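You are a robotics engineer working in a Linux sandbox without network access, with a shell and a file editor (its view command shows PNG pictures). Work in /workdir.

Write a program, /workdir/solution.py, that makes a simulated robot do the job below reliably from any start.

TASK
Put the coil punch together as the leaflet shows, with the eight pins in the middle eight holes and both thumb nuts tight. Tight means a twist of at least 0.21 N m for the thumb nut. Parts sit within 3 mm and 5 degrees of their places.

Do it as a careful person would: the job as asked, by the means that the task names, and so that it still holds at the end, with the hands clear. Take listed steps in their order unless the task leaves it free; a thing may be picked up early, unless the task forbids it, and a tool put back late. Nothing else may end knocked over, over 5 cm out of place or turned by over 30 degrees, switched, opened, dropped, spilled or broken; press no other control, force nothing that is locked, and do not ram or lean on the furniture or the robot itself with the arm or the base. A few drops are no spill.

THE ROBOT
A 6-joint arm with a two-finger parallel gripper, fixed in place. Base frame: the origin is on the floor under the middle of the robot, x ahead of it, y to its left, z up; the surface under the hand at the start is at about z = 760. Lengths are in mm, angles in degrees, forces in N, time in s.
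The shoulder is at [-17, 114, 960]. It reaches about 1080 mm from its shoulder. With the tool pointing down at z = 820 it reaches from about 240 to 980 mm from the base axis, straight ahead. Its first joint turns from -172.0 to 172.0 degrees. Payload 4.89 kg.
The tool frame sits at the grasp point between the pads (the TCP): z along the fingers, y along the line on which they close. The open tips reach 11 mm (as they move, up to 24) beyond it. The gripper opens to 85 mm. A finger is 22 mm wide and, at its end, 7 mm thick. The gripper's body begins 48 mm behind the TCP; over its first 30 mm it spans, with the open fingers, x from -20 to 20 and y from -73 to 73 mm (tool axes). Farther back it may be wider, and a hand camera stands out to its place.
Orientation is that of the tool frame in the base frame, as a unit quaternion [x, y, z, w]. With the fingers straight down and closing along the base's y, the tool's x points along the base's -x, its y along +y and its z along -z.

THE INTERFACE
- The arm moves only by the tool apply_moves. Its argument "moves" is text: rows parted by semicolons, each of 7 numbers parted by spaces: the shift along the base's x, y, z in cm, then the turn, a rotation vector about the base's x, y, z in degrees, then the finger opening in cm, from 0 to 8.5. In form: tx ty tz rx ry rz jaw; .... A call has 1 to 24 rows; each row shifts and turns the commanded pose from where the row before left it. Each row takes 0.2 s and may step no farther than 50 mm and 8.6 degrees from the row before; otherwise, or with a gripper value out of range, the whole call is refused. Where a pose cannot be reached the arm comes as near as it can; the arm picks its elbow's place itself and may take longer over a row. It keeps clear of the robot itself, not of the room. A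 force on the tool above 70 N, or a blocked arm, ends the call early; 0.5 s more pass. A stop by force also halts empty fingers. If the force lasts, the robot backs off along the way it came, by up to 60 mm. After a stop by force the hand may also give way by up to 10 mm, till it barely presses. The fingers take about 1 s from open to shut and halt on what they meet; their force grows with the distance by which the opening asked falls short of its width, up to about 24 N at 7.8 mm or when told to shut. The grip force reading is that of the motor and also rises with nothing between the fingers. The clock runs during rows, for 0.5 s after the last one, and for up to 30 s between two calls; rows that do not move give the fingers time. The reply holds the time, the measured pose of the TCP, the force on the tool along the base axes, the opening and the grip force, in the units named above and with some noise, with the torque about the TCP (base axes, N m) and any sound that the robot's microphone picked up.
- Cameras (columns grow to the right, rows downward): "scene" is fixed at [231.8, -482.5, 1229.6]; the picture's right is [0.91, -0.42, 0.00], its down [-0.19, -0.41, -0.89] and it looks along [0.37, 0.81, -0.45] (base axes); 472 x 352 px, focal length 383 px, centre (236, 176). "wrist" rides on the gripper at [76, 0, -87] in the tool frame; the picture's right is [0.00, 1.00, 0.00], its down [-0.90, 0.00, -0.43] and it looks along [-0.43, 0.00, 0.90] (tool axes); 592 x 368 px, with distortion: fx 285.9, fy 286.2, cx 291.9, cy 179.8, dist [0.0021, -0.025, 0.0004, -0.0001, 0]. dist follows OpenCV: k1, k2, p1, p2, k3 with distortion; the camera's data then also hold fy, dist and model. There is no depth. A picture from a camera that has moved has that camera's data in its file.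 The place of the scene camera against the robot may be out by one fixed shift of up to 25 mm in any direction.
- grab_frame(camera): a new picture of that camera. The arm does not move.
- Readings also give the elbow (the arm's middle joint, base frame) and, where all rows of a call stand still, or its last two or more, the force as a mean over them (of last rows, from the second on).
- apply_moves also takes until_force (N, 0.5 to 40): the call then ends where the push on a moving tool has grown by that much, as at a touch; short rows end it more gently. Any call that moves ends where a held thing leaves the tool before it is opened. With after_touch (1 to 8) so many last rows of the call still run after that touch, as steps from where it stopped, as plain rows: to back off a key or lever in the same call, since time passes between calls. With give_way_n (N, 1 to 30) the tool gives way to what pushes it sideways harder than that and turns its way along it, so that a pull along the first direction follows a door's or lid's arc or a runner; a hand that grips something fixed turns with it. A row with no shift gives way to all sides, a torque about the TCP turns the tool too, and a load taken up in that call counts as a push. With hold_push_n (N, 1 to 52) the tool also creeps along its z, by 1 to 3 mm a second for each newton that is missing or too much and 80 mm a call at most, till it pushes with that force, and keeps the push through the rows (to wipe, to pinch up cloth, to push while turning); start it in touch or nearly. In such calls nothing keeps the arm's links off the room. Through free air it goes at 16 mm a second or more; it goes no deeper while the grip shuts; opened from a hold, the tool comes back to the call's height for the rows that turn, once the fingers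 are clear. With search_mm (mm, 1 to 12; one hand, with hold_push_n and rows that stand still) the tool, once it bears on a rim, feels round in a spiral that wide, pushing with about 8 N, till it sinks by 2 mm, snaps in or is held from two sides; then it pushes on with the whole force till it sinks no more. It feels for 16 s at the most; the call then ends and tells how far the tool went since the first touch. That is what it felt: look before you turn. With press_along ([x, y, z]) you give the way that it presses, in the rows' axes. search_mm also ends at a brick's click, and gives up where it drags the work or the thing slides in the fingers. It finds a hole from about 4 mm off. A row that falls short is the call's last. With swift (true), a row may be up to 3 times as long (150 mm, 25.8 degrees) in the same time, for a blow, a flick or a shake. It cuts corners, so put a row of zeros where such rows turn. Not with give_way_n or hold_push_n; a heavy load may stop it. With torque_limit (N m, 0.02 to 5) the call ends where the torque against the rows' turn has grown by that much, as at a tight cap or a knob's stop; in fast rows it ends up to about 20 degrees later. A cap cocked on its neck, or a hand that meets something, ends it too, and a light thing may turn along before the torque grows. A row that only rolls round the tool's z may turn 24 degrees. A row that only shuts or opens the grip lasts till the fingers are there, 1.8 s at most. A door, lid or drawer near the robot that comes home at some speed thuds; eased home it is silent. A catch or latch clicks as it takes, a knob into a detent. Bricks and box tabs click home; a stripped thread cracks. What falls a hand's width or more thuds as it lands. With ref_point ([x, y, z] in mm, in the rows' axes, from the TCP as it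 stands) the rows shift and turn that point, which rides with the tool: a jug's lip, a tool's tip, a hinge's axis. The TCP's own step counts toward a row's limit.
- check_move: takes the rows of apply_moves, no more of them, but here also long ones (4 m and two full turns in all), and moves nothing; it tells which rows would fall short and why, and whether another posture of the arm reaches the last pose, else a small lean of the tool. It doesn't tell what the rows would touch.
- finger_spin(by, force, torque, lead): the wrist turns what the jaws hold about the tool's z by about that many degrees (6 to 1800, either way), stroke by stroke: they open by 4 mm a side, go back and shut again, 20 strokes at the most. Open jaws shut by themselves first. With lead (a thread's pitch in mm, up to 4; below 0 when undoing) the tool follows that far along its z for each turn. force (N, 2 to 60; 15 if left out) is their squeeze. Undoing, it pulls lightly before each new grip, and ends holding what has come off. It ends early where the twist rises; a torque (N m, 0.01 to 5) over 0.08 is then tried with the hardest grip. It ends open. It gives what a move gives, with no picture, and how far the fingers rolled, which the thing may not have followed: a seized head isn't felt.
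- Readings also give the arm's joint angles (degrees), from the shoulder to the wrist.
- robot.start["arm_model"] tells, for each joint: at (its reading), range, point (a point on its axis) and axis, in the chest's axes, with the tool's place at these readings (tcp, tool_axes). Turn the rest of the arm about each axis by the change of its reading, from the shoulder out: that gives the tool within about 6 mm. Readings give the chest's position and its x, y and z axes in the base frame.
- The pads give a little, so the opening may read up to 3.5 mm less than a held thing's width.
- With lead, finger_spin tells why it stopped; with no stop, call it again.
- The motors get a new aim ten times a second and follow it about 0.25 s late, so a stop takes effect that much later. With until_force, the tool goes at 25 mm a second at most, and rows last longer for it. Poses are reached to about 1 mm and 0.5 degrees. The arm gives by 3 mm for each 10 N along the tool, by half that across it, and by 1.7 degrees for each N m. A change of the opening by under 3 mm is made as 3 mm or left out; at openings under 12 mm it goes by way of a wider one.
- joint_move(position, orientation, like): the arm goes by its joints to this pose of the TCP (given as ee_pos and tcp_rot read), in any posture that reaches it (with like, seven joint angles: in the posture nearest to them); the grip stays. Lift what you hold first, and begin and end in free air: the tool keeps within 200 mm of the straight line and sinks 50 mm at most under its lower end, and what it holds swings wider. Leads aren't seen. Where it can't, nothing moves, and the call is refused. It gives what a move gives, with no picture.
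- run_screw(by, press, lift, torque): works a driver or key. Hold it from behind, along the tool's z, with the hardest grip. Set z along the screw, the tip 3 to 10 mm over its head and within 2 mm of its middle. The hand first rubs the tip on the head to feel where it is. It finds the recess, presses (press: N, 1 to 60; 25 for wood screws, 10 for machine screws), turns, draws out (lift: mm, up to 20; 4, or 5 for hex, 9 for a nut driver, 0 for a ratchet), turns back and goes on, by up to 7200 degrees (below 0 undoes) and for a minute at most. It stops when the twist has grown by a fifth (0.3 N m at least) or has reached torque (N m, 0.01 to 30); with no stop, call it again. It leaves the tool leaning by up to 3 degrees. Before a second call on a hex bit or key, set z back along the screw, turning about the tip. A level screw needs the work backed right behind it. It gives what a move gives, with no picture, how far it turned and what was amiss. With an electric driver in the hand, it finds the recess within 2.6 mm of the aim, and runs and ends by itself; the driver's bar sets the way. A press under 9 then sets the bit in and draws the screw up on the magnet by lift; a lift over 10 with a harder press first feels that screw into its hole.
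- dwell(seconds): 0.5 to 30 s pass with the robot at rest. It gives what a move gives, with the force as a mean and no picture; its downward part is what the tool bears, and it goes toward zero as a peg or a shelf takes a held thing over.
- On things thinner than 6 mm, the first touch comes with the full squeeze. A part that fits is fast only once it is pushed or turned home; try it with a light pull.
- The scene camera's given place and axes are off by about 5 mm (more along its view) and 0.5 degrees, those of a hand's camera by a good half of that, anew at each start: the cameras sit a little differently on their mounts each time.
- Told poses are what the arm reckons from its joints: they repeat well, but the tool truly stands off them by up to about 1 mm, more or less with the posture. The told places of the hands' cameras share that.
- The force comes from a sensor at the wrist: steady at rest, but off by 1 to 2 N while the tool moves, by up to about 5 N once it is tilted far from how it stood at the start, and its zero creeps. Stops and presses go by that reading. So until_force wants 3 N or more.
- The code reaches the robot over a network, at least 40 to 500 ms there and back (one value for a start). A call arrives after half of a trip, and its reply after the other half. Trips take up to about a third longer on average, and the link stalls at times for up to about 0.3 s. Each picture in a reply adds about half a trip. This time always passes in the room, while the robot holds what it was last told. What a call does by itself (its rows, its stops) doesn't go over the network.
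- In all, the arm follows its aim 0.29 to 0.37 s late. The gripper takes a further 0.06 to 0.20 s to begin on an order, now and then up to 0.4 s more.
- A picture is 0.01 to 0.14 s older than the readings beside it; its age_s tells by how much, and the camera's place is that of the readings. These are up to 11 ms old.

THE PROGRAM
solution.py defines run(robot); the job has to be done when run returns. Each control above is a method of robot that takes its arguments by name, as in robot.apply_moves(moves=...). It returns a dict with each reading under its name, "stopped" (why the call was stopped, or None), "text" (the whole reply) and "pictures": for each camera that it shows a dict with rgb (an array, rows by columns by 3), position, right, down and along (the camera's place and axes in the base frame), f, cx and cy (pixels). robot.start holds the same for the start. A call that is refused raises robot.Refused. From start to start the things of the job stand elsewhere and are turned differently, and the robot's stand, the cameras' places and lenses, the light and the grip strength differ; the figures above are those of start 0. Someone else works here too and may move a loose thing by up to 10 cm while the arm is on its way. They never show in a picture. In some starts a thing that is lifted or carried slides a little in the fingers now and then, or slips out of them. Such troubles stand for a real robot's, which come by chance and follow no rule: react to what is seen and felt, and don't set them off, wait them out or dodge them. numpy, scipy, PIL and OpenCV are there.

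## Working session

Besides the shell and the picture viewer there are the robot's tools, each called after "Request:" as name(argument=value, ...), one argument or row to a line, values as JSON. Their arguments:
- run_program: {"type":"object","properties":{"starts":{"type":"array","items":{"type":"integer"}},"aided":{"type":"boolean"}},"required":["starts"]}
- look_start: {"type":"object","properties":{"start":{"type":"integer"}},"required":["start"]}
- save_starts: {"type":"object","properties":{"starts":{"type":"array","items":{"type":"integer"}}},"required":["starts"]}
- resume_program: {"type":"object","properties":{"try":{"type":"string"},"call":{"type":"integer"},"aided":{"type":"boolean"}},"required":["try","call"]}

Start 0 reads:
time_s: 0.0
ee_pos: [461.6, 433.5, 1102.7]
tcp_rot: [0.0, 1.0, 0.0, 0.0]
wrist_force: [0.0, 0.0, 0.0]
wrist_torque: [0.0, 0.0, 0.0]
width: 85.1
finger_force: 0.0
joint angles: [34.1, 11.5, 0.0, 83.2, 94.7, 90.0, 34.1]
elbow: [126.0, 53.2, 1376.0]
chest position: [0.2, 0.0, 960.0]
chest axes: [[1.0, 0.0, 0.0], [0.0, 1.0, 0.0], [0.0, 0.0, 1.0]]
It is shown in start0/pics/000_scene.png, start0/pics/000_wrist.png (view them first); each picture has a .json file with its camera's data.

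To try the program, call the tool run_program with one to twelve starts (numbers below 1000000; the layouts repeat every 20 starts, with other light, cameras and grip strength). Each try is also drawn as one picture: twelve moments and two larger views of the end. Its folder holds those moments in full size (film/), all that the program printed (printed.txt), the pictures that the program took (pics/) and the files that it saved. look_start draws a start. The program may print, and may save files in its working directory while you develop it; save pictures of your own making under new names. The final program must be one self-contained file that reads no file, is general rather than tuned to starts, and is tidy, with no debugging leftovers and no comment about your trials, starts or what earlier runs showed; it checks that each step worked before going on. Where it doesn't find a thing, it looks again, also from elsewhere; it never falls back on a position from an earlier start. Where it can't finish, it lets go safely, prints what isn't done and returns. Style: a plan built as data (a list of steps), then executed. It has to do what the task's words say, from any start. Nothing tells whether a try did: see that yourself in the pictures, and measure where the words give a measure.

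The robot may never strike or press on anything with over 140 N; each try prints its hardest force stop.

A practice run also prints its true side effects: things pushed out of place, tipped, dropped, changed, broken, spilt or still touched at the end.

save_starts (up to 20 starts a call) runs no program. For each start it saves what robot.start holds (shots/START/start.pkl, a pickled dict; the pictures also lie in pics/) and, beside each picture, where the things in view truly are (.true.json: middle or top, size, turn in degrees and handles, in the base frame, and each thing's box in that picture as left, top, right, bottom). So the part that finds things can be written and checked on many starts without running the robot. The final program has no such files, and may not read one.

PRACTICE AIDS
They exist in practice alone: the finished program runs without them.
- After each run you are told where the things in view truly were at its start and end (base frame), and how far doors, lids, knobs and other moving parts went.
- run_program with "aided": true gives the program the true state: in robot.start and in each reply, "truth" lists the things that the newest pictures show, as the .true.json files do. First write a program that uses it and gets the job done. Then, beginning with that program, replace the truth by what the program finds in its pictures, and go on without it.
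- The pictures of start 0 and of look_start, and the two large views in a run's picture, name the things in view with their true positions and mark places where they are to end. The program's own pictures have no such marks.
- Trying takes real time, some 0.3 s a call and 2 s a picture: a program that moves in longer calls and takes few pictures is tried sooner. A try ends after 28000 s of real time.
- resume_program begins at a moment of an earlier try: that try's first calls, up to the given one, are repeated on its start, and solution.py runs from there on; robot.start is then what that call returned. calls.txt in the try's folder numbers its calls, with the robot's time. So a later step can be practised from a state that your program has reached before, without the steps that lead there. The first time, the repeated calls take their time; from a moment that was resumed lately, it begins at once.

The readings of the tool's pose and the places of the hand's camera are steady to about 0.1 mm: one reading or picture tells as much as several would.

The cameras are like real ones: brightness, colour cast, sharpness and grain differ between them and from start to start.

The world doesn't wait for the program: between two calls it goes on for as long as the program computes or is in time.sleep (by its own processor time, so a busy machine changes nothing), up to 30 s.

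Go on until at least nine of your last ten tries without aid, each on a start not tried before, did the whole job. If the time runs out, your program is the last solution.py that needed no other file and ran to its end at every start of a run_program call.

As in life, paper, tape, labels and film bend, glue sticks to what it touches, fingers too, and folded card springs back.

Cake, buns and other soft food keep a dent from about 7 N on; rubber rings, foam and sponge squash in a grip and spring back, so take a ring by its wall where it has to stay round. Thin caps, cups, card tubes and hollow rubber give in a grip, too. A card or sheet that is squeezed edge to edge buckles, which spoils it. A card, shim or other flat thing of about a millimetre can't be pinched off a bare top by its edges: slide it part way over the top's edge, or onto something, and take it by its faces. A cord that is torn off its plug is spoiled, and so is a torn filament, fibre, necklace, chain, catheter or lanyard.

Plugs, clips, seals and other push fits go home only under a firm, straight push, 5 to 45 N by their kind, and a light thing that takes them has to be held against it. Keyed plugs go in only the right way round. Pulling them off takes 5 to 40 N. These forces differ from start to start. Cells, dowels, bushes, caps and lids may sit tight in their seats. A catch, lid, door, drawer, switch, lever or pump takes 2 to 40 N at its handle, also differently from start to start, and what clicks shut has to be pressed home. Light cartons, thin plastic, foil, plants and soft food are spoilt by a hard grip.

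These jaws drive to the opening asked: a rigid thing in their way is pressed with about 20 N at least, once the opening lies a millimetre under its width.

```bash
cd /workdir; ls -laR . | head -50; cat start0/pics/*.json; nproc; free -g
```

```text
.:
total 16
drwxr-xr-x  4 agent agent 4096 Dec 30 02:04 .
drwxr-xr-x 22 root  root  4096 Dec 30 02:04 ..
drwxr-xr-x  2 agent agent 4096 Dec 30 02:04 pics
drwxr-xr-x  3 agent agent 4096 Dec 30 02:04 start0

./pics:
total 8
drwxr-xr-x 2 agent agent 4096 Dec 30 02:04 .
drwxr-xr-x 4 agent agent 4096 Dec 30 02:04 ..

./start0:
total 12
drwxr-xr-x 3 agent agent 4096 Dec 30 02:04 .
drwxr-xr-x 4 agent agent 4096 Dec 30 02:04 ..
drwxr-xr-x 2 agent agent 4096 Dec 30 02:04 pics

./start0/pics:
total 516
drwxr-xr-x 2 agent agent   4096 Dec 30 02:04 .
drwxr-xr-x 3 agent agent   4096 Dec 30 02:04 ..
-rw-r--r-- 1 agent agent    196 Jan  1  1970 000_scene.json
-rw-r--r-- 1 agent agent 233695 Jan  1  1970 000_scene.png
-rw-r--r-- 1 agent agent    271 Jan  1  1970 000_wrist.json
-rw-r--r-- 1 agent agent 272039 Jan  1  1970 000_wrist.png
{"position": [231.8, -482.5, 1229.6], "right": [0.9092, -0.4163, 0.0], "down": [-0.186, -0.4062, -0.8946], "along": [0.3725, 0.8134, -0.4468], "f": 383.4, "cx": 236.0, "cy": 176.0, "age_s": 0.034}{"position": [385.6, 434.0, 1189.5], "right": [-0.0005, 1.0, 0.0004], "down": [0.9026, 0.0002, 0.4304], "along": [0.4304, 0.0006, -0.9026], "f": 285.9, "cx": 291.9, "cy": 179.8, "fy": 286.2, "dist": [0.0021, -0.025, 0.0004, -0.0001, 0], "model": "radial", "age_s": 0.044}2
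               total        used        free      shared  buff/cache   available
Mem:               3           0           3           0           0           3
Swap:              0           0           0
```

View /workdir/start0/pics/000_scene.png

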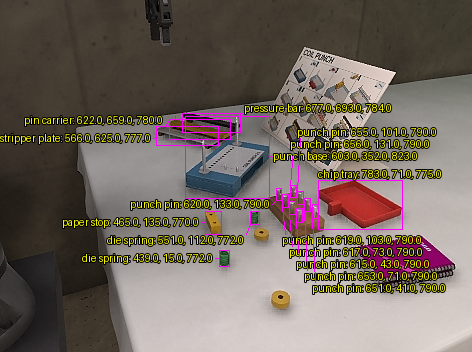

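View /workdir/start0/pics/000_wrist.png

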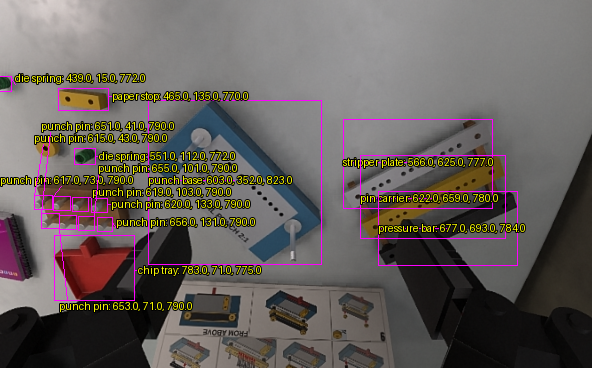

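Request:
save_starts(
  starts=[0,1,2,3,4,5,6,7,8,9,10,11,12,13,14,15,16,17,18,19],
)

```text
shots/0: start.pkl, pics/000_scene.true.json, pics/000_wrist.true.json
shots/1: start.pkl, pics/000_scene.true.json, pics/000_wrist.true.json
shots/2: start.pkl, pics/000_scene.true.json, pics/000_wrist.true.json
shots/3: start.pkl, pics/000_scene.true.json, pics/000_wrist.true.json
shots/4: start.pkl, pics/000_scene.true.json, pics/000_wrist.true.json
shots/5: start.pkl, pics/000_scene.true.json, pics/000_wrist.true.json
shots/6: start.pkl, pics/000_scene.true.json, pics/000_wrist.true.json
shots/7: start.pkl, pics/000_scene.true.json, pics/000_wrist.true.json
shots/8: start.pkl, pics/000_scene.true.json, pics/000_wrist.true.json
shots/9: start.pkl, pics/000_scene.true.json, pics/000_wrist.true.json
shots/10: start.pkl, pics/000_scene.true.json, pics/000_wrist.true.json
shots/11: start.pkl, pics/000_scene.true.json, pics/000_wrist.true.json
shots/12: start.pkl, pics/000_scene.true.json, pics/000_wrist.true.json
shots/13: start.pkl, pics/000_scene.true.json, pics/000_wrist.true.json
shots/14: start.pkl, pics/000_scene.true.json, pics/000_wrist.true.json
shots/15: start.pkl, pics/000_scene.true.json, pics/000_wrist.true.json
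shots/16: start.pkl, pics/000_scene.true.json, pics/000_wrist.true.json
shots/17: start.pkl, pics/000_scene.true.json, pics/000_wrist.true.json
shots/18: start.pkl, pics/000_scene.true.json, pics/000_wrist.true.json
shots/19: start.pkl, pics/000_scene.true.json, pics/000_wrist.true.json
```

Request:
look_start(
  start=1,
)

```text
time_s: 0.0
ee_pos: [560.2, 9.3, 1026.9]
tcp_rot: [0.001, 1.0, 0.0, 0.0]
wrist_force: [0.0, 0.0, 0.0]
wrist_torque: [0.0, 0.0, 0.0]
width: 85.0
finger_force: 0.0
joint angles: [-14.5, 1.0, 0.0, 106.1, 107.2, 90.0, -14.3]
elbow: [69.1, 5.2, 1385.2]
chest position: [0.1, 0.1, 959.9]
chest axes: [[1.0, 0.0, 0.0], [0.0, 1.0, 0.0], [0.0, 0.0, 1.0]]
pictures: runs/002_start1/pics/000_scene.png, runs/002_start1/pics/000_wrist.png
```

```bash
cd /workdir; ls -R shots/0 runs; cat shots/0/pics/000_scene.true.json; echo; cat shots/0/pics/000_wrist.true.json; python3 -c "
import pickle
d=pickle.load(open('shots/0/start.pkl','rb'))
for k,v in d.items():
    if k!='pictures': print(k,v)
"
```

```text
runs:
002_start1

runs/002_start1:
pics

runs/002_start1/pics:
000_scene.json
000_scene.png
000_wrist.json
000_wrist.png

shots/0:
pics
start.pkl

shots/0/pics:
000_scene.json
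000_scene.png
000_scene.true.json
000_wrist.json
000_wrist.png
000_wrist.true.json
{"time_s": 0.0, "things": [{"name": "punch base", "centre": [603.0, 352.0, 823.0], "size": [250.0, 130.0, 125.0], "yaw": 41.0, "tilt": 0, "foot_top_z": [760.0, 885.0], "box": [185, 116, 269, 198]}, {"name": "chip tray", "centre": [783.0, 71.0, 775.0], "size": [149.0, 142.0, 30.0], "yaw": -87.0, "tilt": 0, "foot_top_z": [760.0, 790.0], "box": [318, 180, 402, 229]}, {"name": "paper stop", "centre": [465.0, 135.0, 770.0], "size": [20.0, 56.0, 20.0], "yaw": -8.0, "tilt": 0, "foot_top_z": [760.0, 780.0], "box": [205, 211, 221, 234]}, {"name": "stripper plate", "centre": [566.0, 625.0, 777.0], "size": [230.0, 34.0, 6.0], "yaw": -58.0, "tilt": 0, "foot_top_z": [774.0, 780.0], "box": [156, 126, 218, 145]}, {"name": "pin carrier", "centre": [622.0, 659.0, 780.0], "size": [230.0, 34.0, 12.0], "yaw": -58.0, "tilt": 0, "foot_top_z": [774.0, 786.0], "box": [169, 119, 230, 139]}, {"name": "pressure bar", "centre": [677.0, 693.0, 784.0], "size": [230.0, 28.0, 21.0], "yaw": -58.0, "tilt": 0, "foot_top_z": [774.0, 795.0], "box": [182, 113, 240, 132]}, {"name": "punch pin", "centre": [620.0, 133.0, 790.0], "size": [11.0, 11.0, 51.0], "yaw": -93.0, "tilt": 0, "foot_top_z": [764.0, 815.0], "box": [276, 188, 281, 200]}, {"name": "punch pin", "centre": [619.0, 103.0, 790.0], "size": [11.0, 11.0, 51.0], "yaw": -93.0, "tilt": 0, "foot_top_z": [764.0, 815.0], "box": [282, 194, 288, 207]}, {"name": "punch pin", "centre": [617.0, 73.0, 790.0], "size": [11.0, 11.0, 51.0], "yaw": -93.0, "tilt": 0, "foot_top_z": [764.0, 815.0], "box": [289, 201, 295, 214]}, {"name": "punch pin", "centre": [615.0, 43.0, 790.0], "size": [11.0, 11.0, 51.0], "yaw": -93.0, "tilt": 0, "foot_top_z": [764.0, 815.0], "box": [296, 208, 302, 222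]}, {"name": "punch pin", "centre": [656.0, 131.0, 790.0], "size": [11.0, 11.0, 51.0], "yaw": -93.0, "tilt": 0, "foot_top_z": [764.0, 815.0], "box": [290, 185, 296, 197]}, {"name": "punch pin", "centre": [655.0, 101.0, 790.0], "size": [11.0, 11.0, 51.0], "yaw": -93.0, "tilt": 0, "foot_top_z": [764.0, 815.0], "box": [297, 191, 303, 204]}, {"name": "punch pin", "centre": [653.0, 71.0, 790.0], "size": [11.0, 11.0, 51.0], "yaw": -93.0, "tilt": 0, "foot_top_z": [764.0, 815.0], "box": [304, 198, 310, 211]}, {"name": "punch pin", "centre": [651.0, 41.0, 790.0], "size": [11.0, 11.0, 51.0], "yaw": -93.0, "tilt": 0, "foot_top_z": [764.0, 815.0], "box": [312, 204, 318, 218]}, {"name": "die spring", "centre": [551.0, 112.0, 772.0], "size": [18.0, 18.0, 25.0], "yaw": 6.0, "tilt": 0, "foot_top_z": [760.0, 785.0], "box": [250, 211, 259, 224]}, {"name": "die spring", "centre": [439.0, 15.0, 772.0], "size": [18.0, 18.0, 25.0], "yaw": -79.0, "tilt": 0, "foot_top_z": [760.0, 785.0], "box": [219, 250, 229, 266]}]}
{"time_s": 0.0, "things": [{"name": "punch base", "centre": [603.0, 352.0, 823.0], "size": [250.0, 130.0, 125.0], "yaw": 41.0, "tilt": 0, "foot_top_z": [760.0, 885.0], "box": [148, 100, 321, 264]}, {"name": "chip tray", "centre": [783.0, 71.0, 775.0], "size": [149.0, 142.0, 30.0], "yaw": -87.0, "tilt": 0, "foot_top_z": [760.0, 790.0], "box": [54, 235, 134, 300]}, {"name": "paper stop", "centre": [465.0, 135.0, 770.0], "size": [20.0, 56.0, 20.0], "yaw": -8.0, "tilt": 0, "foot_top_z": [760.0, 780.0], "box": [58, 88, 108, 110]}, {"name": "stripper plate", "centre": [566.0, 625.0, 777.0], "size": [230.0, 34.0, 6.0], "yaw": -58.0, "tilt": 0, "foot_top_z": [774.0, 780.0], "box": [343, 119, 492, 208]}, {"name": "pin carrier", "centre": [622.0, 659.0, 780.0], "size": [230.0, 34.0, 12.0],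 "yaw": -58.0, "tilt": 0, "foot_top_z": [774.0, 786.0], "box": [360, 155, 505, 238]}, {"name": "pressure bar", "centre": [677.0, 693.0, 784.0], "size": [230.0, 28.0, 21.0], "yaw": -58.0, "tilt": 0, "foot_top_z": [774.0, 795.0], "box": [378, 191, 517, 265]}, {"name": "punch pin", "centre": [620.0, 133.0, 790.0], "size": [11.0, 11.0, 51.0], "yaw": -93.0, "tilt": 0, "foot_top_z": [764.0, 815.0], "box": [91, 198, 107, 212]}, {"name": "punch pin", "centre": [619.0, 103.0, 790.0], "size": [11.0, 11.0, 51.0], "yaw": -93.0, "tilt": 0, "foot_top_z": [764.0, 815.0], "box": [72, 197, 88, 211]}, {"name": "punch pin", "centre": [617.0, 73.0, 790.0], "size": [11.0, 11.0, 51.0], "yaw": -93.0, "tilt": 0, "foot_top_z": [764.0, 815.0], "box": [53, 196, 70, 210]}, {"name": "punch pin", "centre": [615.0, 43.0, 790.0], "size": [11.0, 11.0, 51.0], "yaw": -93.0, "tilt": 0, "foot_top_z": [764.0, 815.0], "box": [34, 195, 52, 209]}, {"name": "punch pin", "centre": [656.0, 131.0, 790.0], "size": [11.0, 11.0, 51.0], "yaw": -93.0, "tilt": 0, "foot_top_z": [764.0, 815.0], "box": [97, 217, 112, 231]}, {"name": "punch pin", "centre": [655.0, 101.0, 790.0], "size": [11.0, 11.0, 51.0], "yaw": -93.0, "tilt": 0, "foot_top_z": [764.0, 815.0], "box": [78, 216, 94, 230]}, {"name": "punch pin", "centre": [653.0, 71.0, 790.0], "size": [11.0, 11.0, 51.0], "yaw": -93.0, "tilt": 0, "foot_top_z": [764.0, 815.0], "box": [59, 215, 76, 229]}, {"name": "punch pin", "centre": [651.0, 41.0, 790.0], "size": [11.0, 11.0, 51.0], "yaw": -93.0, "tilt": 0, "foot_top_z": [764.0, 815.0], "box": [41, 213, 59, 228]}, {"name": "die spring", "centre": [551.0, 112.0, 772.0], "size": [18.0, 18.0, 25.0], "yaw": 6.0, "tilt": 0, "foot_top_z": [760.0, 785.0], "box": [74, 148, 95, 164]}, {"name": "die spring", "centre": [439.0, 15.0, 772.0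], "size": [18.0, 18.0, 25.0], "yaw": -79.0, "tilt": 0, "foot_top_z": [760.0, 785.0], "box": [-15, 76, 11, 91]}]}stopped None
text time_s: 0.0
ee_pos: [461.6, 433.5, 1102.7]
tcp_rot: [0.0, 1.0, 0.0, 0.0]
wrist_force: [0.0, 0.0, 0.0]
wrist_torque: [0.0, 0.0, 0.0]
width: 85.1
finger_force: 0.0
joint angles: [34.1, 11.5, 0.0, 83.2, 94.7, 90.0, 34.1]
elbow: [126.0, 53.2, 1376.0]
chest position: [0.2, 0.0, 960.0]
chest axes: [[1.0, 0.0, 0.0], [0.0, 1.0, 0.0], [0.0, 0.0, 1.0]]
time_s 0.0
ee_pos [461.6, 433.5, 1102.7]
tcp_rot [0.0, 1.0, 0.0, 0.0]
wrist_force [0.0, 0.0, 0.0]
wrist_torque [0.0, 0.0, 0.0]
width 85.1
finger_force 0.0
joint angles [34.1, 11.5, 0.0, 83.2, 94.7, 90.0, 34.1]
elbow [126.0, 53.2, 1376.0]
chest position [0.2, 0.0, 960.0]
chest axes [[1.0, 0.0, 0.0], [0.0, 1.0, 0.0], [0.0, 0.0, 1.0]]
arm_model {'at': [34.06, 11.5, 0.0, 83.16, 94.67, 89.98, 34.06], 'range': [[-170.0, 170.0], [-95.0, 112.0], [0.0, 0.0], [2.0, 164.0], [-66.0, 273.0], [-170.0, 170.0], [-175.0, 175.0]], 'point': [[60.0, 0.0, 0.0], [-17.3, 114.3, 0.0], [-17.3, 114.3, 0.0], [126.3, 53.2, 416.5], [449.9, 272.1, 384.6], [378.8, 377.3, 384.6], [461.7, 433.3, 284.6]], 'axis': [[0.0, 0.0, 1.0], [-0.5601, 0.8285, 0.0], [0.0, 0.0, 0.0], [-0.5601, 0.8285, 0.0], [0.5601, -0.8285, 0.0], [-0.8285, -0.5601, -0.0001], [-0.0001, 0.0003, -1.0]], 'slides': [False, False, False, False, False, False, False], 'tcp': [461.6, 433.4, 142.6], 'tool_axes': [[-1.0, 0.0, 0.0001], [0.0, 1.0, 0.0003], [-0.0001, 0.0003, -1.0]]}
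```

View /workdir/runs/002_start1/pics/000_scene.png

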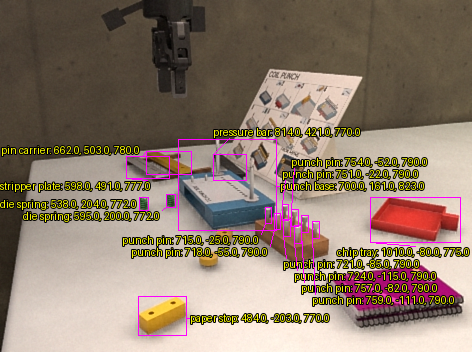

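View /workdir/runs/002_start1/pics/000_wrist.png

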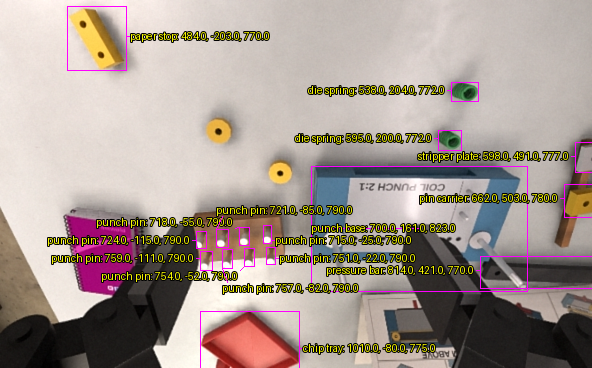

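```bash
cd /workdir; mkdir -p v; cat > mont.py <<'E'
import pickle, numpy as np, cv2
from PIL import Image
for cam in ['scene','wrist']:
  for h in range(2):
    ims=[]
    for s in range(h*10,h*10+10):
        d=pickle.load(open(f'shots/{s}/start.pkl','rb'))
        im=np.ascontiguousarray(d['pictures'][cam]['rgb'])
        cv2.putText(im,str(s),(5,25),0,0.9,(255,255,0),2)
        ims.append(im)
    ims+= [np.zeros_like(ims[0])]*2
    Image.fromarray(np.vstack([np.hstack(ims[i*3:i*3+3]) for i in range(4)])).save(f'v/m_{cam}{h}.png')
E
python3 mont.py; python3 - <<'E'
import json,pickle
for s in range(20):
    d=pickle.load(open(f'/workdir/shots/{s}/start.pkl','rb'))
    T={}
    for c in ['scene','wrist']:
        for t in json.load(open(f'/workdir/shots/{s}/pics/000_{c}.true.json'))['things']:
            T[(t['name'],tuple(t['centre']))]=t
    print(s,d['ee_pos'],d['tcp_rot'],d['pictures']['scene']['position'],d['chest position'] if 'chest position' in d else '')
    pins=[t for t in T.values() if t['name']=='punch pin']
    print('   ',' | '.join(f"{t['name']} {t['centre']} {t['yaw']}" for t in list(T.values()) if t['name']!='punch pin').replace('.0',''), '| pins',len(pins),pins[0]['centre'],pins[0]['yaw'])
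E
```

```text
0 [461.6, 433.5, 1102.7] [0.0, 1.0, 0.0, 0.0] [ 231.8 -482.5 1229.6] [0.2, 0.0, 960.0]
    punch base [603, 352, 823] 41 | chip tray [783, 71, 775] -87 | paper stop [465, 135, 770] -8 | stripper plate [566, 625, 777] -58 | pin carrier [622, 659, 780] -58 | pressure bar [677, 693, 784] -58 | die spring [551, 112, 772] 6 | die spring [439, 15, 772] -79 | pins 8 [620.0, 133.0, 790.0] -93.0
1 [560.2, 9.3, 1026.9] [0.001, 1.0, 0.0, 0.0] [ 393.3 -686.7 1097.8] [0.1, 0.1, 959.9]
    punch base [700, 161, 823] -90 | chip tray [1010, -80, 775] 37 | paper stop [484, -203, 770] -69 | stripper plate [598, 491, 777] -80 | pin carrier [662, 503, 780] -80 | pressure bar [814, 421, 770] 85 | die spring [595, 200, 772] -130 | die spring [538, 204, 772] -106 | pins 8 [715.0, -25.0, 790.0] -85.0
2 [560.6, 4.9, 1108.3] [0.0, 1.0, 0.0, 0.0] [ 149.4 -340.2 1158.3] [0.2, -0.1, 960.0]
    punch base [728, 342, 823] -94 | chip tray [846, 74, 775] -166 | paper stop [493, -7, 770] -27 | stripper plate [603, 684, 777] -122 | pin carrier [658, 650, 780] -122 | pressure bar [713, 616, 784] -122 | die spring [568, 464, 772] 25 | die spring [598, 379, 772] 83 | pins 8 [655.0, 146.0, 790.0] -89.0
3 [622.8, -9.1, 1103.8] [0.0, 1.0, 0.0, 0.0] [  15.  -330.  1117.2] [-0.2, -0.1, 960.0]
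    punch base [583, 167, 823] 166 | chip tray [868, -67, 775] -102 | paper stop [372, 74, 770] 176 | stripper plate [537, 463, 777] -124 | pin carrier [591, 426, 780] -124 | pressure bar [775, 328, 770] -91 | die spring [670, 12, 772] -37 | die spring [758, 164, 772] 26 | pins 8 [632.0, -44.0, 790.0] -95.0
4 [221.5, 396.8, 1086.6] [0.0, 1.0, 0.0, 0.0] [-212.  -554.7 1304.8] [-0.0, 0.1, 960.0]
    punch base [750, 301, 823] -94 | chip tray [990, 11, 775] 83 | paper stop [634, 178, 770] 16 | stripper plate [625, 607, 777] -85 | pin carrier [690, 612, 780] -85 | pressure bar [755, 617, 784] -85 | die spring [494, 102, 772] 171 | die spring [561, 145, 772] 132 | pins 8 [741.0, 119.0, 790.0] -112.0
5 [555.8, -73.1, 1066.7] [0.0, 1.0, 0.0, 0.0] [  26.1 -197.  1224.2] [-0.0, 0.4, 960.1]
    punch base [527, 352, 823] -99 | chip tray [939, 66, 775] 11 | paper stop [589, 71, 770] 10 | stripper plate [569, 625, 777] -96 | pin carrier [634, 619, 780] -96 | pressure bar [699, 613, 784] -96 | die spring [742, 300, 772] -96 | die spring [694, 216, 772] -66 | pins 8 [735.0, 126.0, 790.0] -105.0
6 [623.4, -85.2, 1040.4] [0.001, 1.0, 0.0, 0.0] [  79.4 -801.2 2016.7] [-0.3, -0.0, 960.2]
    punch base [721, 270, 823] -85 | chip tray [1043, 63, 775] 10 | paper stop [665, -159, 770] 94 | stripper plate [623, 588, 777] -91 | pin carrier [688, 587, 780] -91 | pressure bar [753, 587, 784] -91 | die spring [886, -66, 772] 131 | die spring [871, 361, 772] -127 | thumb nut [753, 8, 767] -83 | thumb nut [555, 28, 767] 117 | purple notebook [879, -176, 778] 80 | purple notebook [881, -164, 771] -100 | purple notebook [879, -176, 764] 80 | pins 3 [832.0, 39.0, 790.0] -92.0
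7 [287.1, 517.4, 1020.5] [0.0, 1.0, 0.0, 0.0] [ -40.1 -562.9 1237. ] [-0.1, -0.0, 960.0]
    punch base [424, 305, 823] -66 | chip tray [674, 231, 775] 168 | paper stop [598, -258, 770] -61 | stripper plate [593, 543, 777] -81 | pin carrier [657, 553, 780] -81 | pressure bar [721, 563, 784] -81 | die spring [733, 6, 772] -172 | die spring [549, 63, 772] 125 | pins 8 [626.0, 23.0, 790.0] -81.0
8 [366.2, 412.6, 1088.5] [0.0, 1.0, 0.0, 0.0] [ 130.3 -877.3 1407.8] [0.1, 0.1, 960.0]
    punch base [732, 236, 823] -91 | chip tray [850, -36, 775] -113 | paper stop [587, 122, 770] -33 | stripper plate [632, 549, 777] -91 | pin carrier [697, 549, 780] -91 | pressure bar [817, 510, 770] -89 | die spring [572, 340, 772] -166 | die spring [627, -73, 772] -139 | pins 8 [685.0, 65.0, 790.0] -96.0
9 [393.0, 377.3, 1026.2] [0.0, 1.0, 0.0, 0.0] [ 134.5 -489.8 1204.2] [-0.1, -0.1, 960.1]
    punch base [756, 185, 823] -116 | chip tray [1021, -74, 775] 121 | paper stop [559, -21, 770] 73 | stripper plate [689, 460, 777] -61 | pin carrier [746, 491, 780] -61 | pressure bar [913, 520, 770] -84 | die spring [759, -261, 772] 2 | die spring [693, 0, 772] -118 | pins 8 [809.0, -34.0, 790.0] -80.0
10 [535.9, 30.1, 1063.0] [-0.001, 1.0, 0.001, 0.002] [ 168.6 -775.  1447.1] [0.0, 0.1, 960.0]
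    punch base [683, 216, 823] -177 | chip tray [1049, -93, 775] -162 | paper stop [871, 66, 770] -6 | stripper plate [741, 424, 777] -63 | pin carrier [798, 454, 780] -63 | pressure bar [856, 483, 784] -63 | die spring [592, 335, 772] 96 | die spring [775, -85, 772] 172 | pins 8 [695.0, 72.0, 790.0] -62.0
11 [200.0, -455.5, 1033.7] [0.0, 1.0, 0.0, 0.0] [  117.  -1330.2  1213.5] [-0.0, 0.1, 960.0]
    punch base [652, -213, 823] 2 | chip tray [815, -471, 775] 63 | paper stop [441, -584, 770] 149 | stripper plate [605, 71, 777] -88 | pin carrier [670, 73, 780] -88 | pressure bar [510, 11, 770] -106 | die spring [502, -400, 772] -142 | die spring [537, -538, 772] 13 | pins 8 [642.0, -386.0, 790.0] -104.0
12 [415.4, 451.1, 1016.2] [0.0, 1.0, 0.0, 0.0] [ 104.1 -909.6 1140. ] [0.0, 0.0, 960.1]
    punch base [761, 114, 823] -95 | chip tray [860, -147, 775] -6 | paper stop [623, 78, 770] 27 | stripper plate [648, 440, 777] -87 | pin carrier [713, 443, 780] -87 | pressure bar [498, 402, 770] 63 | die spring [622, -216, 772] -14 | die spring [583, 195, 772] 76 | pins 8 [668.0, -58.0, 790.0] -91.0
13 [558.8, -52.3, 1098.8] [-0.001, 1.0, 0.0, 0.0] [ 303.1 -481.8 1184.4] [-0.2, 0.0, 960.1]
    punch base [756, 210, 823] -89 | chip tray [969, -19, 775] 73 | paper stop [577, 186, 770] -7 | stripper plate [613, 490, 777] -56 | pin carrier [667, 526, 780] -56 | pressure bar [721, 563, 784] -56 | die spring [877, 232, 772] -75 | die spring [659, 170, 772] 124 | pins 8 [741.0, 13.0, 790.0] -106.0
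14 [302.0, 356.2, 1093.1] [0.0, 1.0, 0.0, 0.0] [ 151.1 -483.7 1245.9] [-0.0, -0.0, 960.1]
    punch base [833, 137, 823] -78 | chip tray [917, -126, 775] -100 | paper stop [672, 57, 770] -113 | stripper plate [716, 445, 777] -92 | pin carrier [781, 443, 780] -92 | pressure bar [846, 440, 784] -92 | die spring [669, 194, 772] -58 | die spring [1055, -63, 772] 11 | pins 8 [757.0, -78.0, 790.0] -91.0
15 [557.2, -60.8, 1093.4] [0.0, 1.0, 0.0, 0.0] [ -95.4 -694.1 1332.2] [0.2, -0.0, 960.0]
    punch base [738, 215, 823] -91 | chip tray [905, 34, 775] -177 | paper stop [612, -22, 770] -5 | stripper plate [663, 511, 777] -90 | pin carrier [728, 511, 780] -90 | pressure bar [510, 529, 770] 108 | die spring [467, -25, 772] -23 | die spring [613, 333, 772] 9 | pins 8 [687.0, 10.0, 790.0] -78.0
16 [611.7, -171.3, 1086.8] [0.0, 1.0, 0.0, 0.0] [ 194.  -584.2 1229.8] [0.1, -0.0, 959.9]
    punch base [621, 204, 823] 6 | chip tray [944, -73, 775] 31 | paper stop [591, -190, 770] 44 | stripper plate [626, 420, 777] -90 | pin carrier [691, 420, 780] -90 | pressure bar [756, 420, 784] -90 | die spring [617, -45, 772] 41 | die spring [399, -84, 772] -156 | pins 8 [717.0, -68.0, 790.0] -116.0
17 [296.8, 503.8, 1048.7] [0.0, 1.0, 0.0, 0.0] [ 226.3 -365.1 1304.9] [0.2, 0.0, 960.1]
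    punch base [628, 295, 823] 124 | chip tray [976, 52, 775] -88 | paper stop [602, -90, 770] 78 | stripper plate [583, 583, 777] -79 | pin carrier [647, 595, 780] -79 | pressure bar [711, 607, 784] -79 | die spring [504, 92, 772] 78 | die spring [485, -29, 772] 124 | pins 8 [676.0, 120.0, 790.0] -101.0
18 [321.6, 310.6, 1093.6] [0.0, 1.0, 0.0, 0.001] [ 100.5 -517.5 1159.9] [0.1, 0.1, 959.9]
    punch base [550, 101, 823] -20 | chip tray [910, -126, 775] 148 | paper stop [757, -123, 770] -124 | stripper plate [564, 449, 777] -108 | pin carrier [626, 429, 780] -108 | pressure bar [688, 409, 784] -108 | die spring [563, -61, 772] -124 | die spring [440, -154, 772] 151 | pins 8 [648.0, -47.0, 790.0] -113.0
19 [373.1, 407.6, 1021.8] [0.0, 1.0, 0.0, 0.0] [ -45.4 -609.7 1192. ] [-0.1, 0.0, 959.9]
    punch base [580, 357, 823] 177 | chip tray [865, 62, 775] -110 | paper stop [480, 224, 770] -7 | stripper plate [590, 595, 777] -96 | pin carrier [654, 588, 780] -96 | pressure bar [719, 582, 784] -96 | die spring [772, 264, 772] 55 | die spring [623, 222, 772] 39 | pins 8 [683.0, 192.0, 790.0] -90.0
```

View /workdir/v/m_scene0.png

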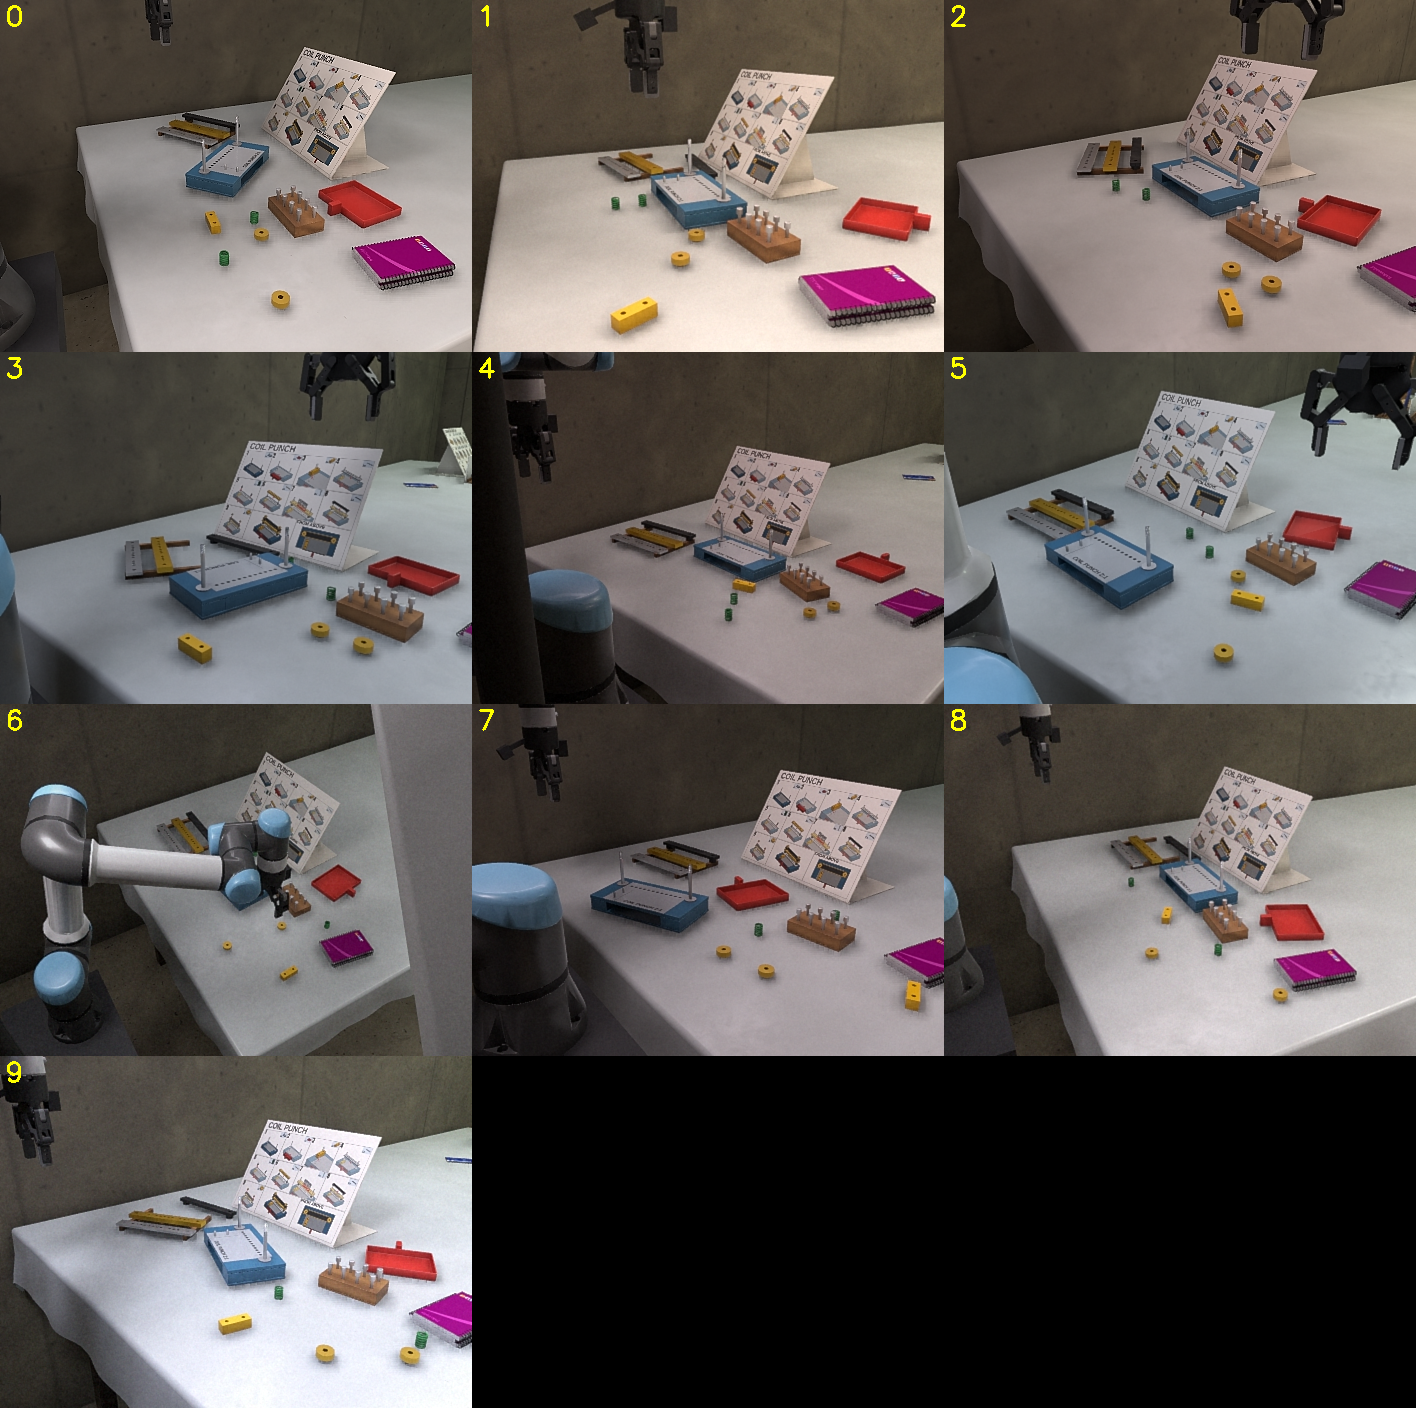

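View /workdir/v/m_wrist0.png

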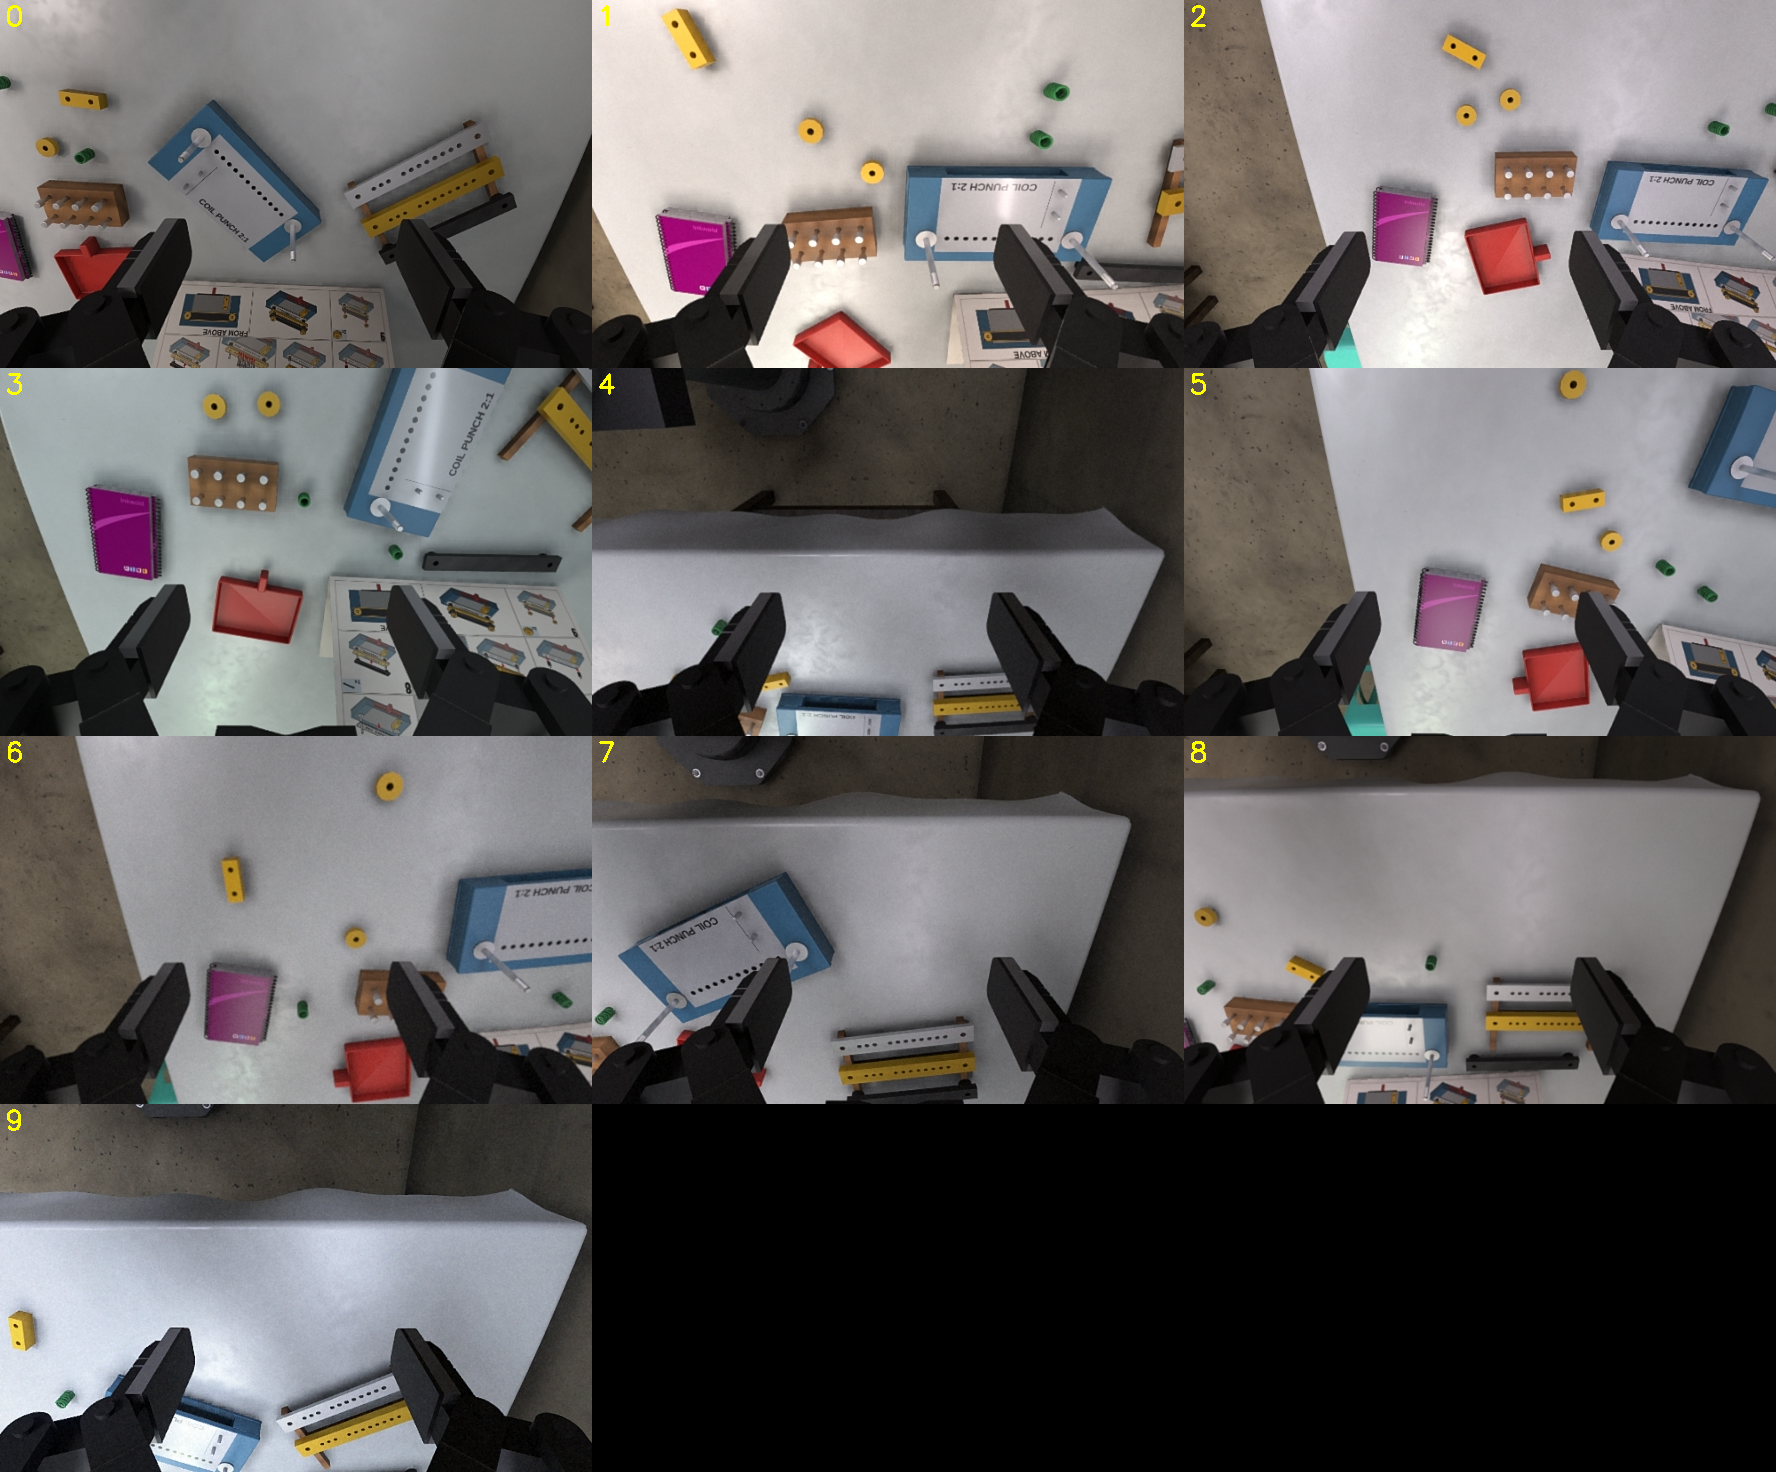

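View /workdir/v/m_scene1.png

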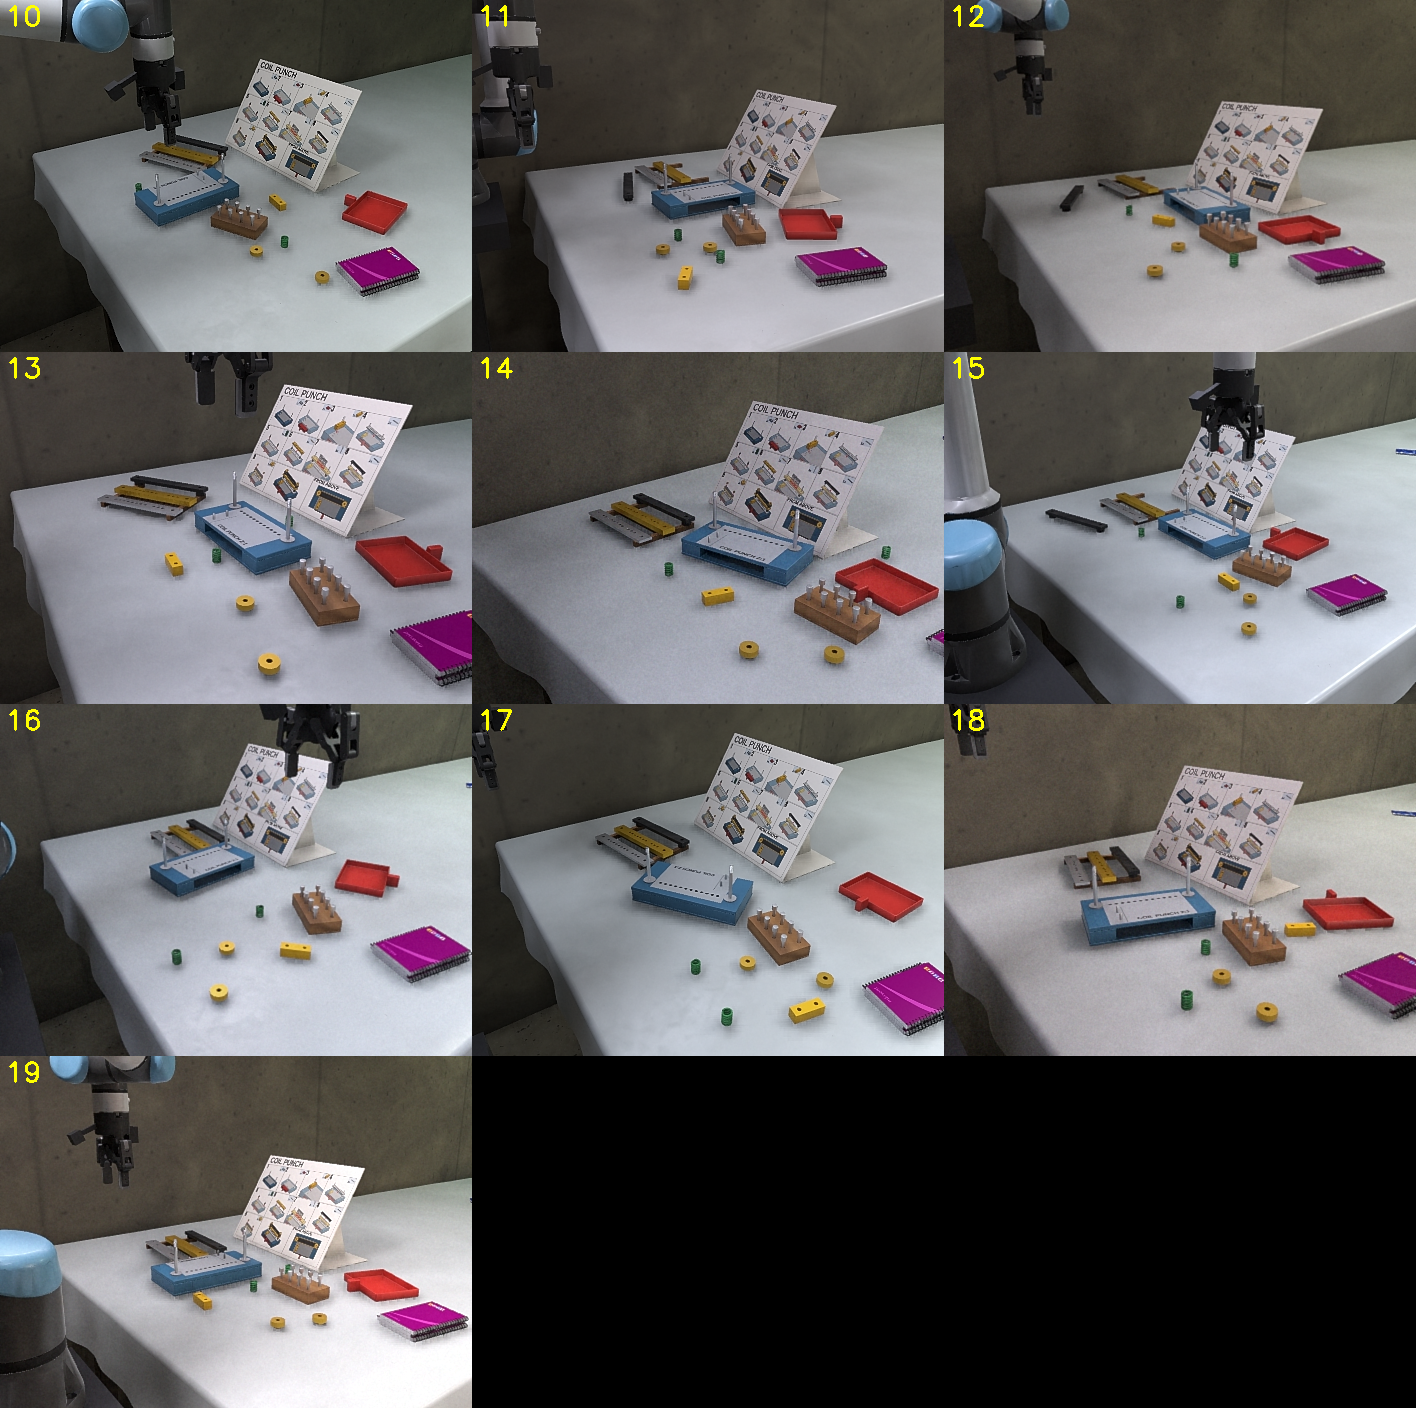

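```bash
cd /workdir; python3 - <<'E'
import pickle,numpy as np
d=pickle.load(open('shots/0/start.pkl','rb'))
c=d['pictures']['scene']
print(c.keys(), d['pictures']['wrist'].keys())
def ray(u,v): return np.array(c['along'])+np.array(c['right'])*(u-c['cx'])/c['f']+np.array(c['down'])*(v-c['cy'])/c['f']
p=np.array(c['position'])
def hit(u,v,z):
    r=ray(u,v);return p+r*(z-p[2])/r[2]
a,b=hit(261,130,760),hit(332,179,760);print(a,b,np.linalg.norm(a-b))
e=(b-a)/np.linalg.norm(b-a)
for (u,v),q in (((304,47),a),((396,70),b)):
    r=ray(u,v);t=((q-p)@e)/(r@e);print(p+t*r)
E
```

```text
dict_keys(['position', 'right', 'down', 'along', 'f', 'cx', 'cy', 'age_s', 'rgb']) dict_keys(['position', 'right', 'down', 'along', 'f', 'cx', 'cy', 'fy', 'dist', 'model', 'age_s', 'rgb'])
[859.97963248 672.58077121 760.        ] [851.34532168 248.06403054 760.        ] 424.6045388779274
[1015.75470379  669.41243826 1037.92926894]
[1008.85524514  244.86041216 1036.66222169]
```

```bash
cd /workdir; cat > lib0.py <<'E'
import numpy as np, pickle
from scipy.spatial.transform import Rotation as Rot
def down(yaw):
    return Rot.from_euler('z',yaw,degrees=True)*Rot.from_quat([0,1,0,0])
class Arm:
    def __init__(s,robot):
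        s.r=robot; s.last=robot.start; s.p=np.array(robot.start['ee_pos'],float); s.R=Rot.from_quat(robot.start['tcp_rot']); s.jaw=robot.start['width']; s.n=0
        s.jaw=min(85,s.jaw)
    def go(s,p=None,R=None,jaw=None,step=45,rest=0,**kw):
        p=s.p if p is None else np.array(p,float); R=s.R if R is None else R; jaw=s.jaw if jaw is None else jaw
        d=p-s.p; rv=(R*s.R.inv()).as_rotvec(degrees=True)
        n=int(max(1,np.ceil(np.linalg.norm(d)/step),np.ceil(np.linalg.norm(rv)/8)))
        rows=[list(d/n/10)+list(rv/n)+[jaw/10]]*n+[[0]*6+[jaw/10]]*rest
        for i in range(0,len(rows),24):
            s.last=s.r.apply_moves(moves='; '.join(' '.join('%.4f'%x for x in r) for r in rows[i:i+24]),**kw)
            if s.last['stopped']: print('stopped',s.last['stopped']); break
        s.p=p;s.R=R;s.jaw=jaw
        if s.last['stopped']: s.p=np.array(s.last['ee_pos'],float)
        return s.last
    def pic(s,name,cam='wrist'):
        r=s.r.grab_frame(camera=cam)
        pickle.dump(r,open(name+'.pkl','wb'))
        return r
E
cat lib0.py > solution.py; cat >> solution.py <<'E'
def run(robot):
    a=Arm(robot)
    print(robot.start.keys())
    R=Rot.from_euler('y',-45,degrees=True)*down(0)
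    n=np.array([-0.87,0,0.49]); up=np.array([0.49,0,0.87])
    r=a.go([600,460,1100],R)
    print(r['text']); print(r.keys(), r['pictures'].keys())
    k=0
    for h in (275,185,95):
        for y in (560,460,360):
            cam=np.array([856,y,760])+up*h+n*185
            r=a.go(cam-R.apply([76,0,-87]),R)
            r=a.pic('leaf%d'%k);k+=1
    print(r['text'])
    a.go([600,460,1100],down(0))
E
```

```text
(no output)
```

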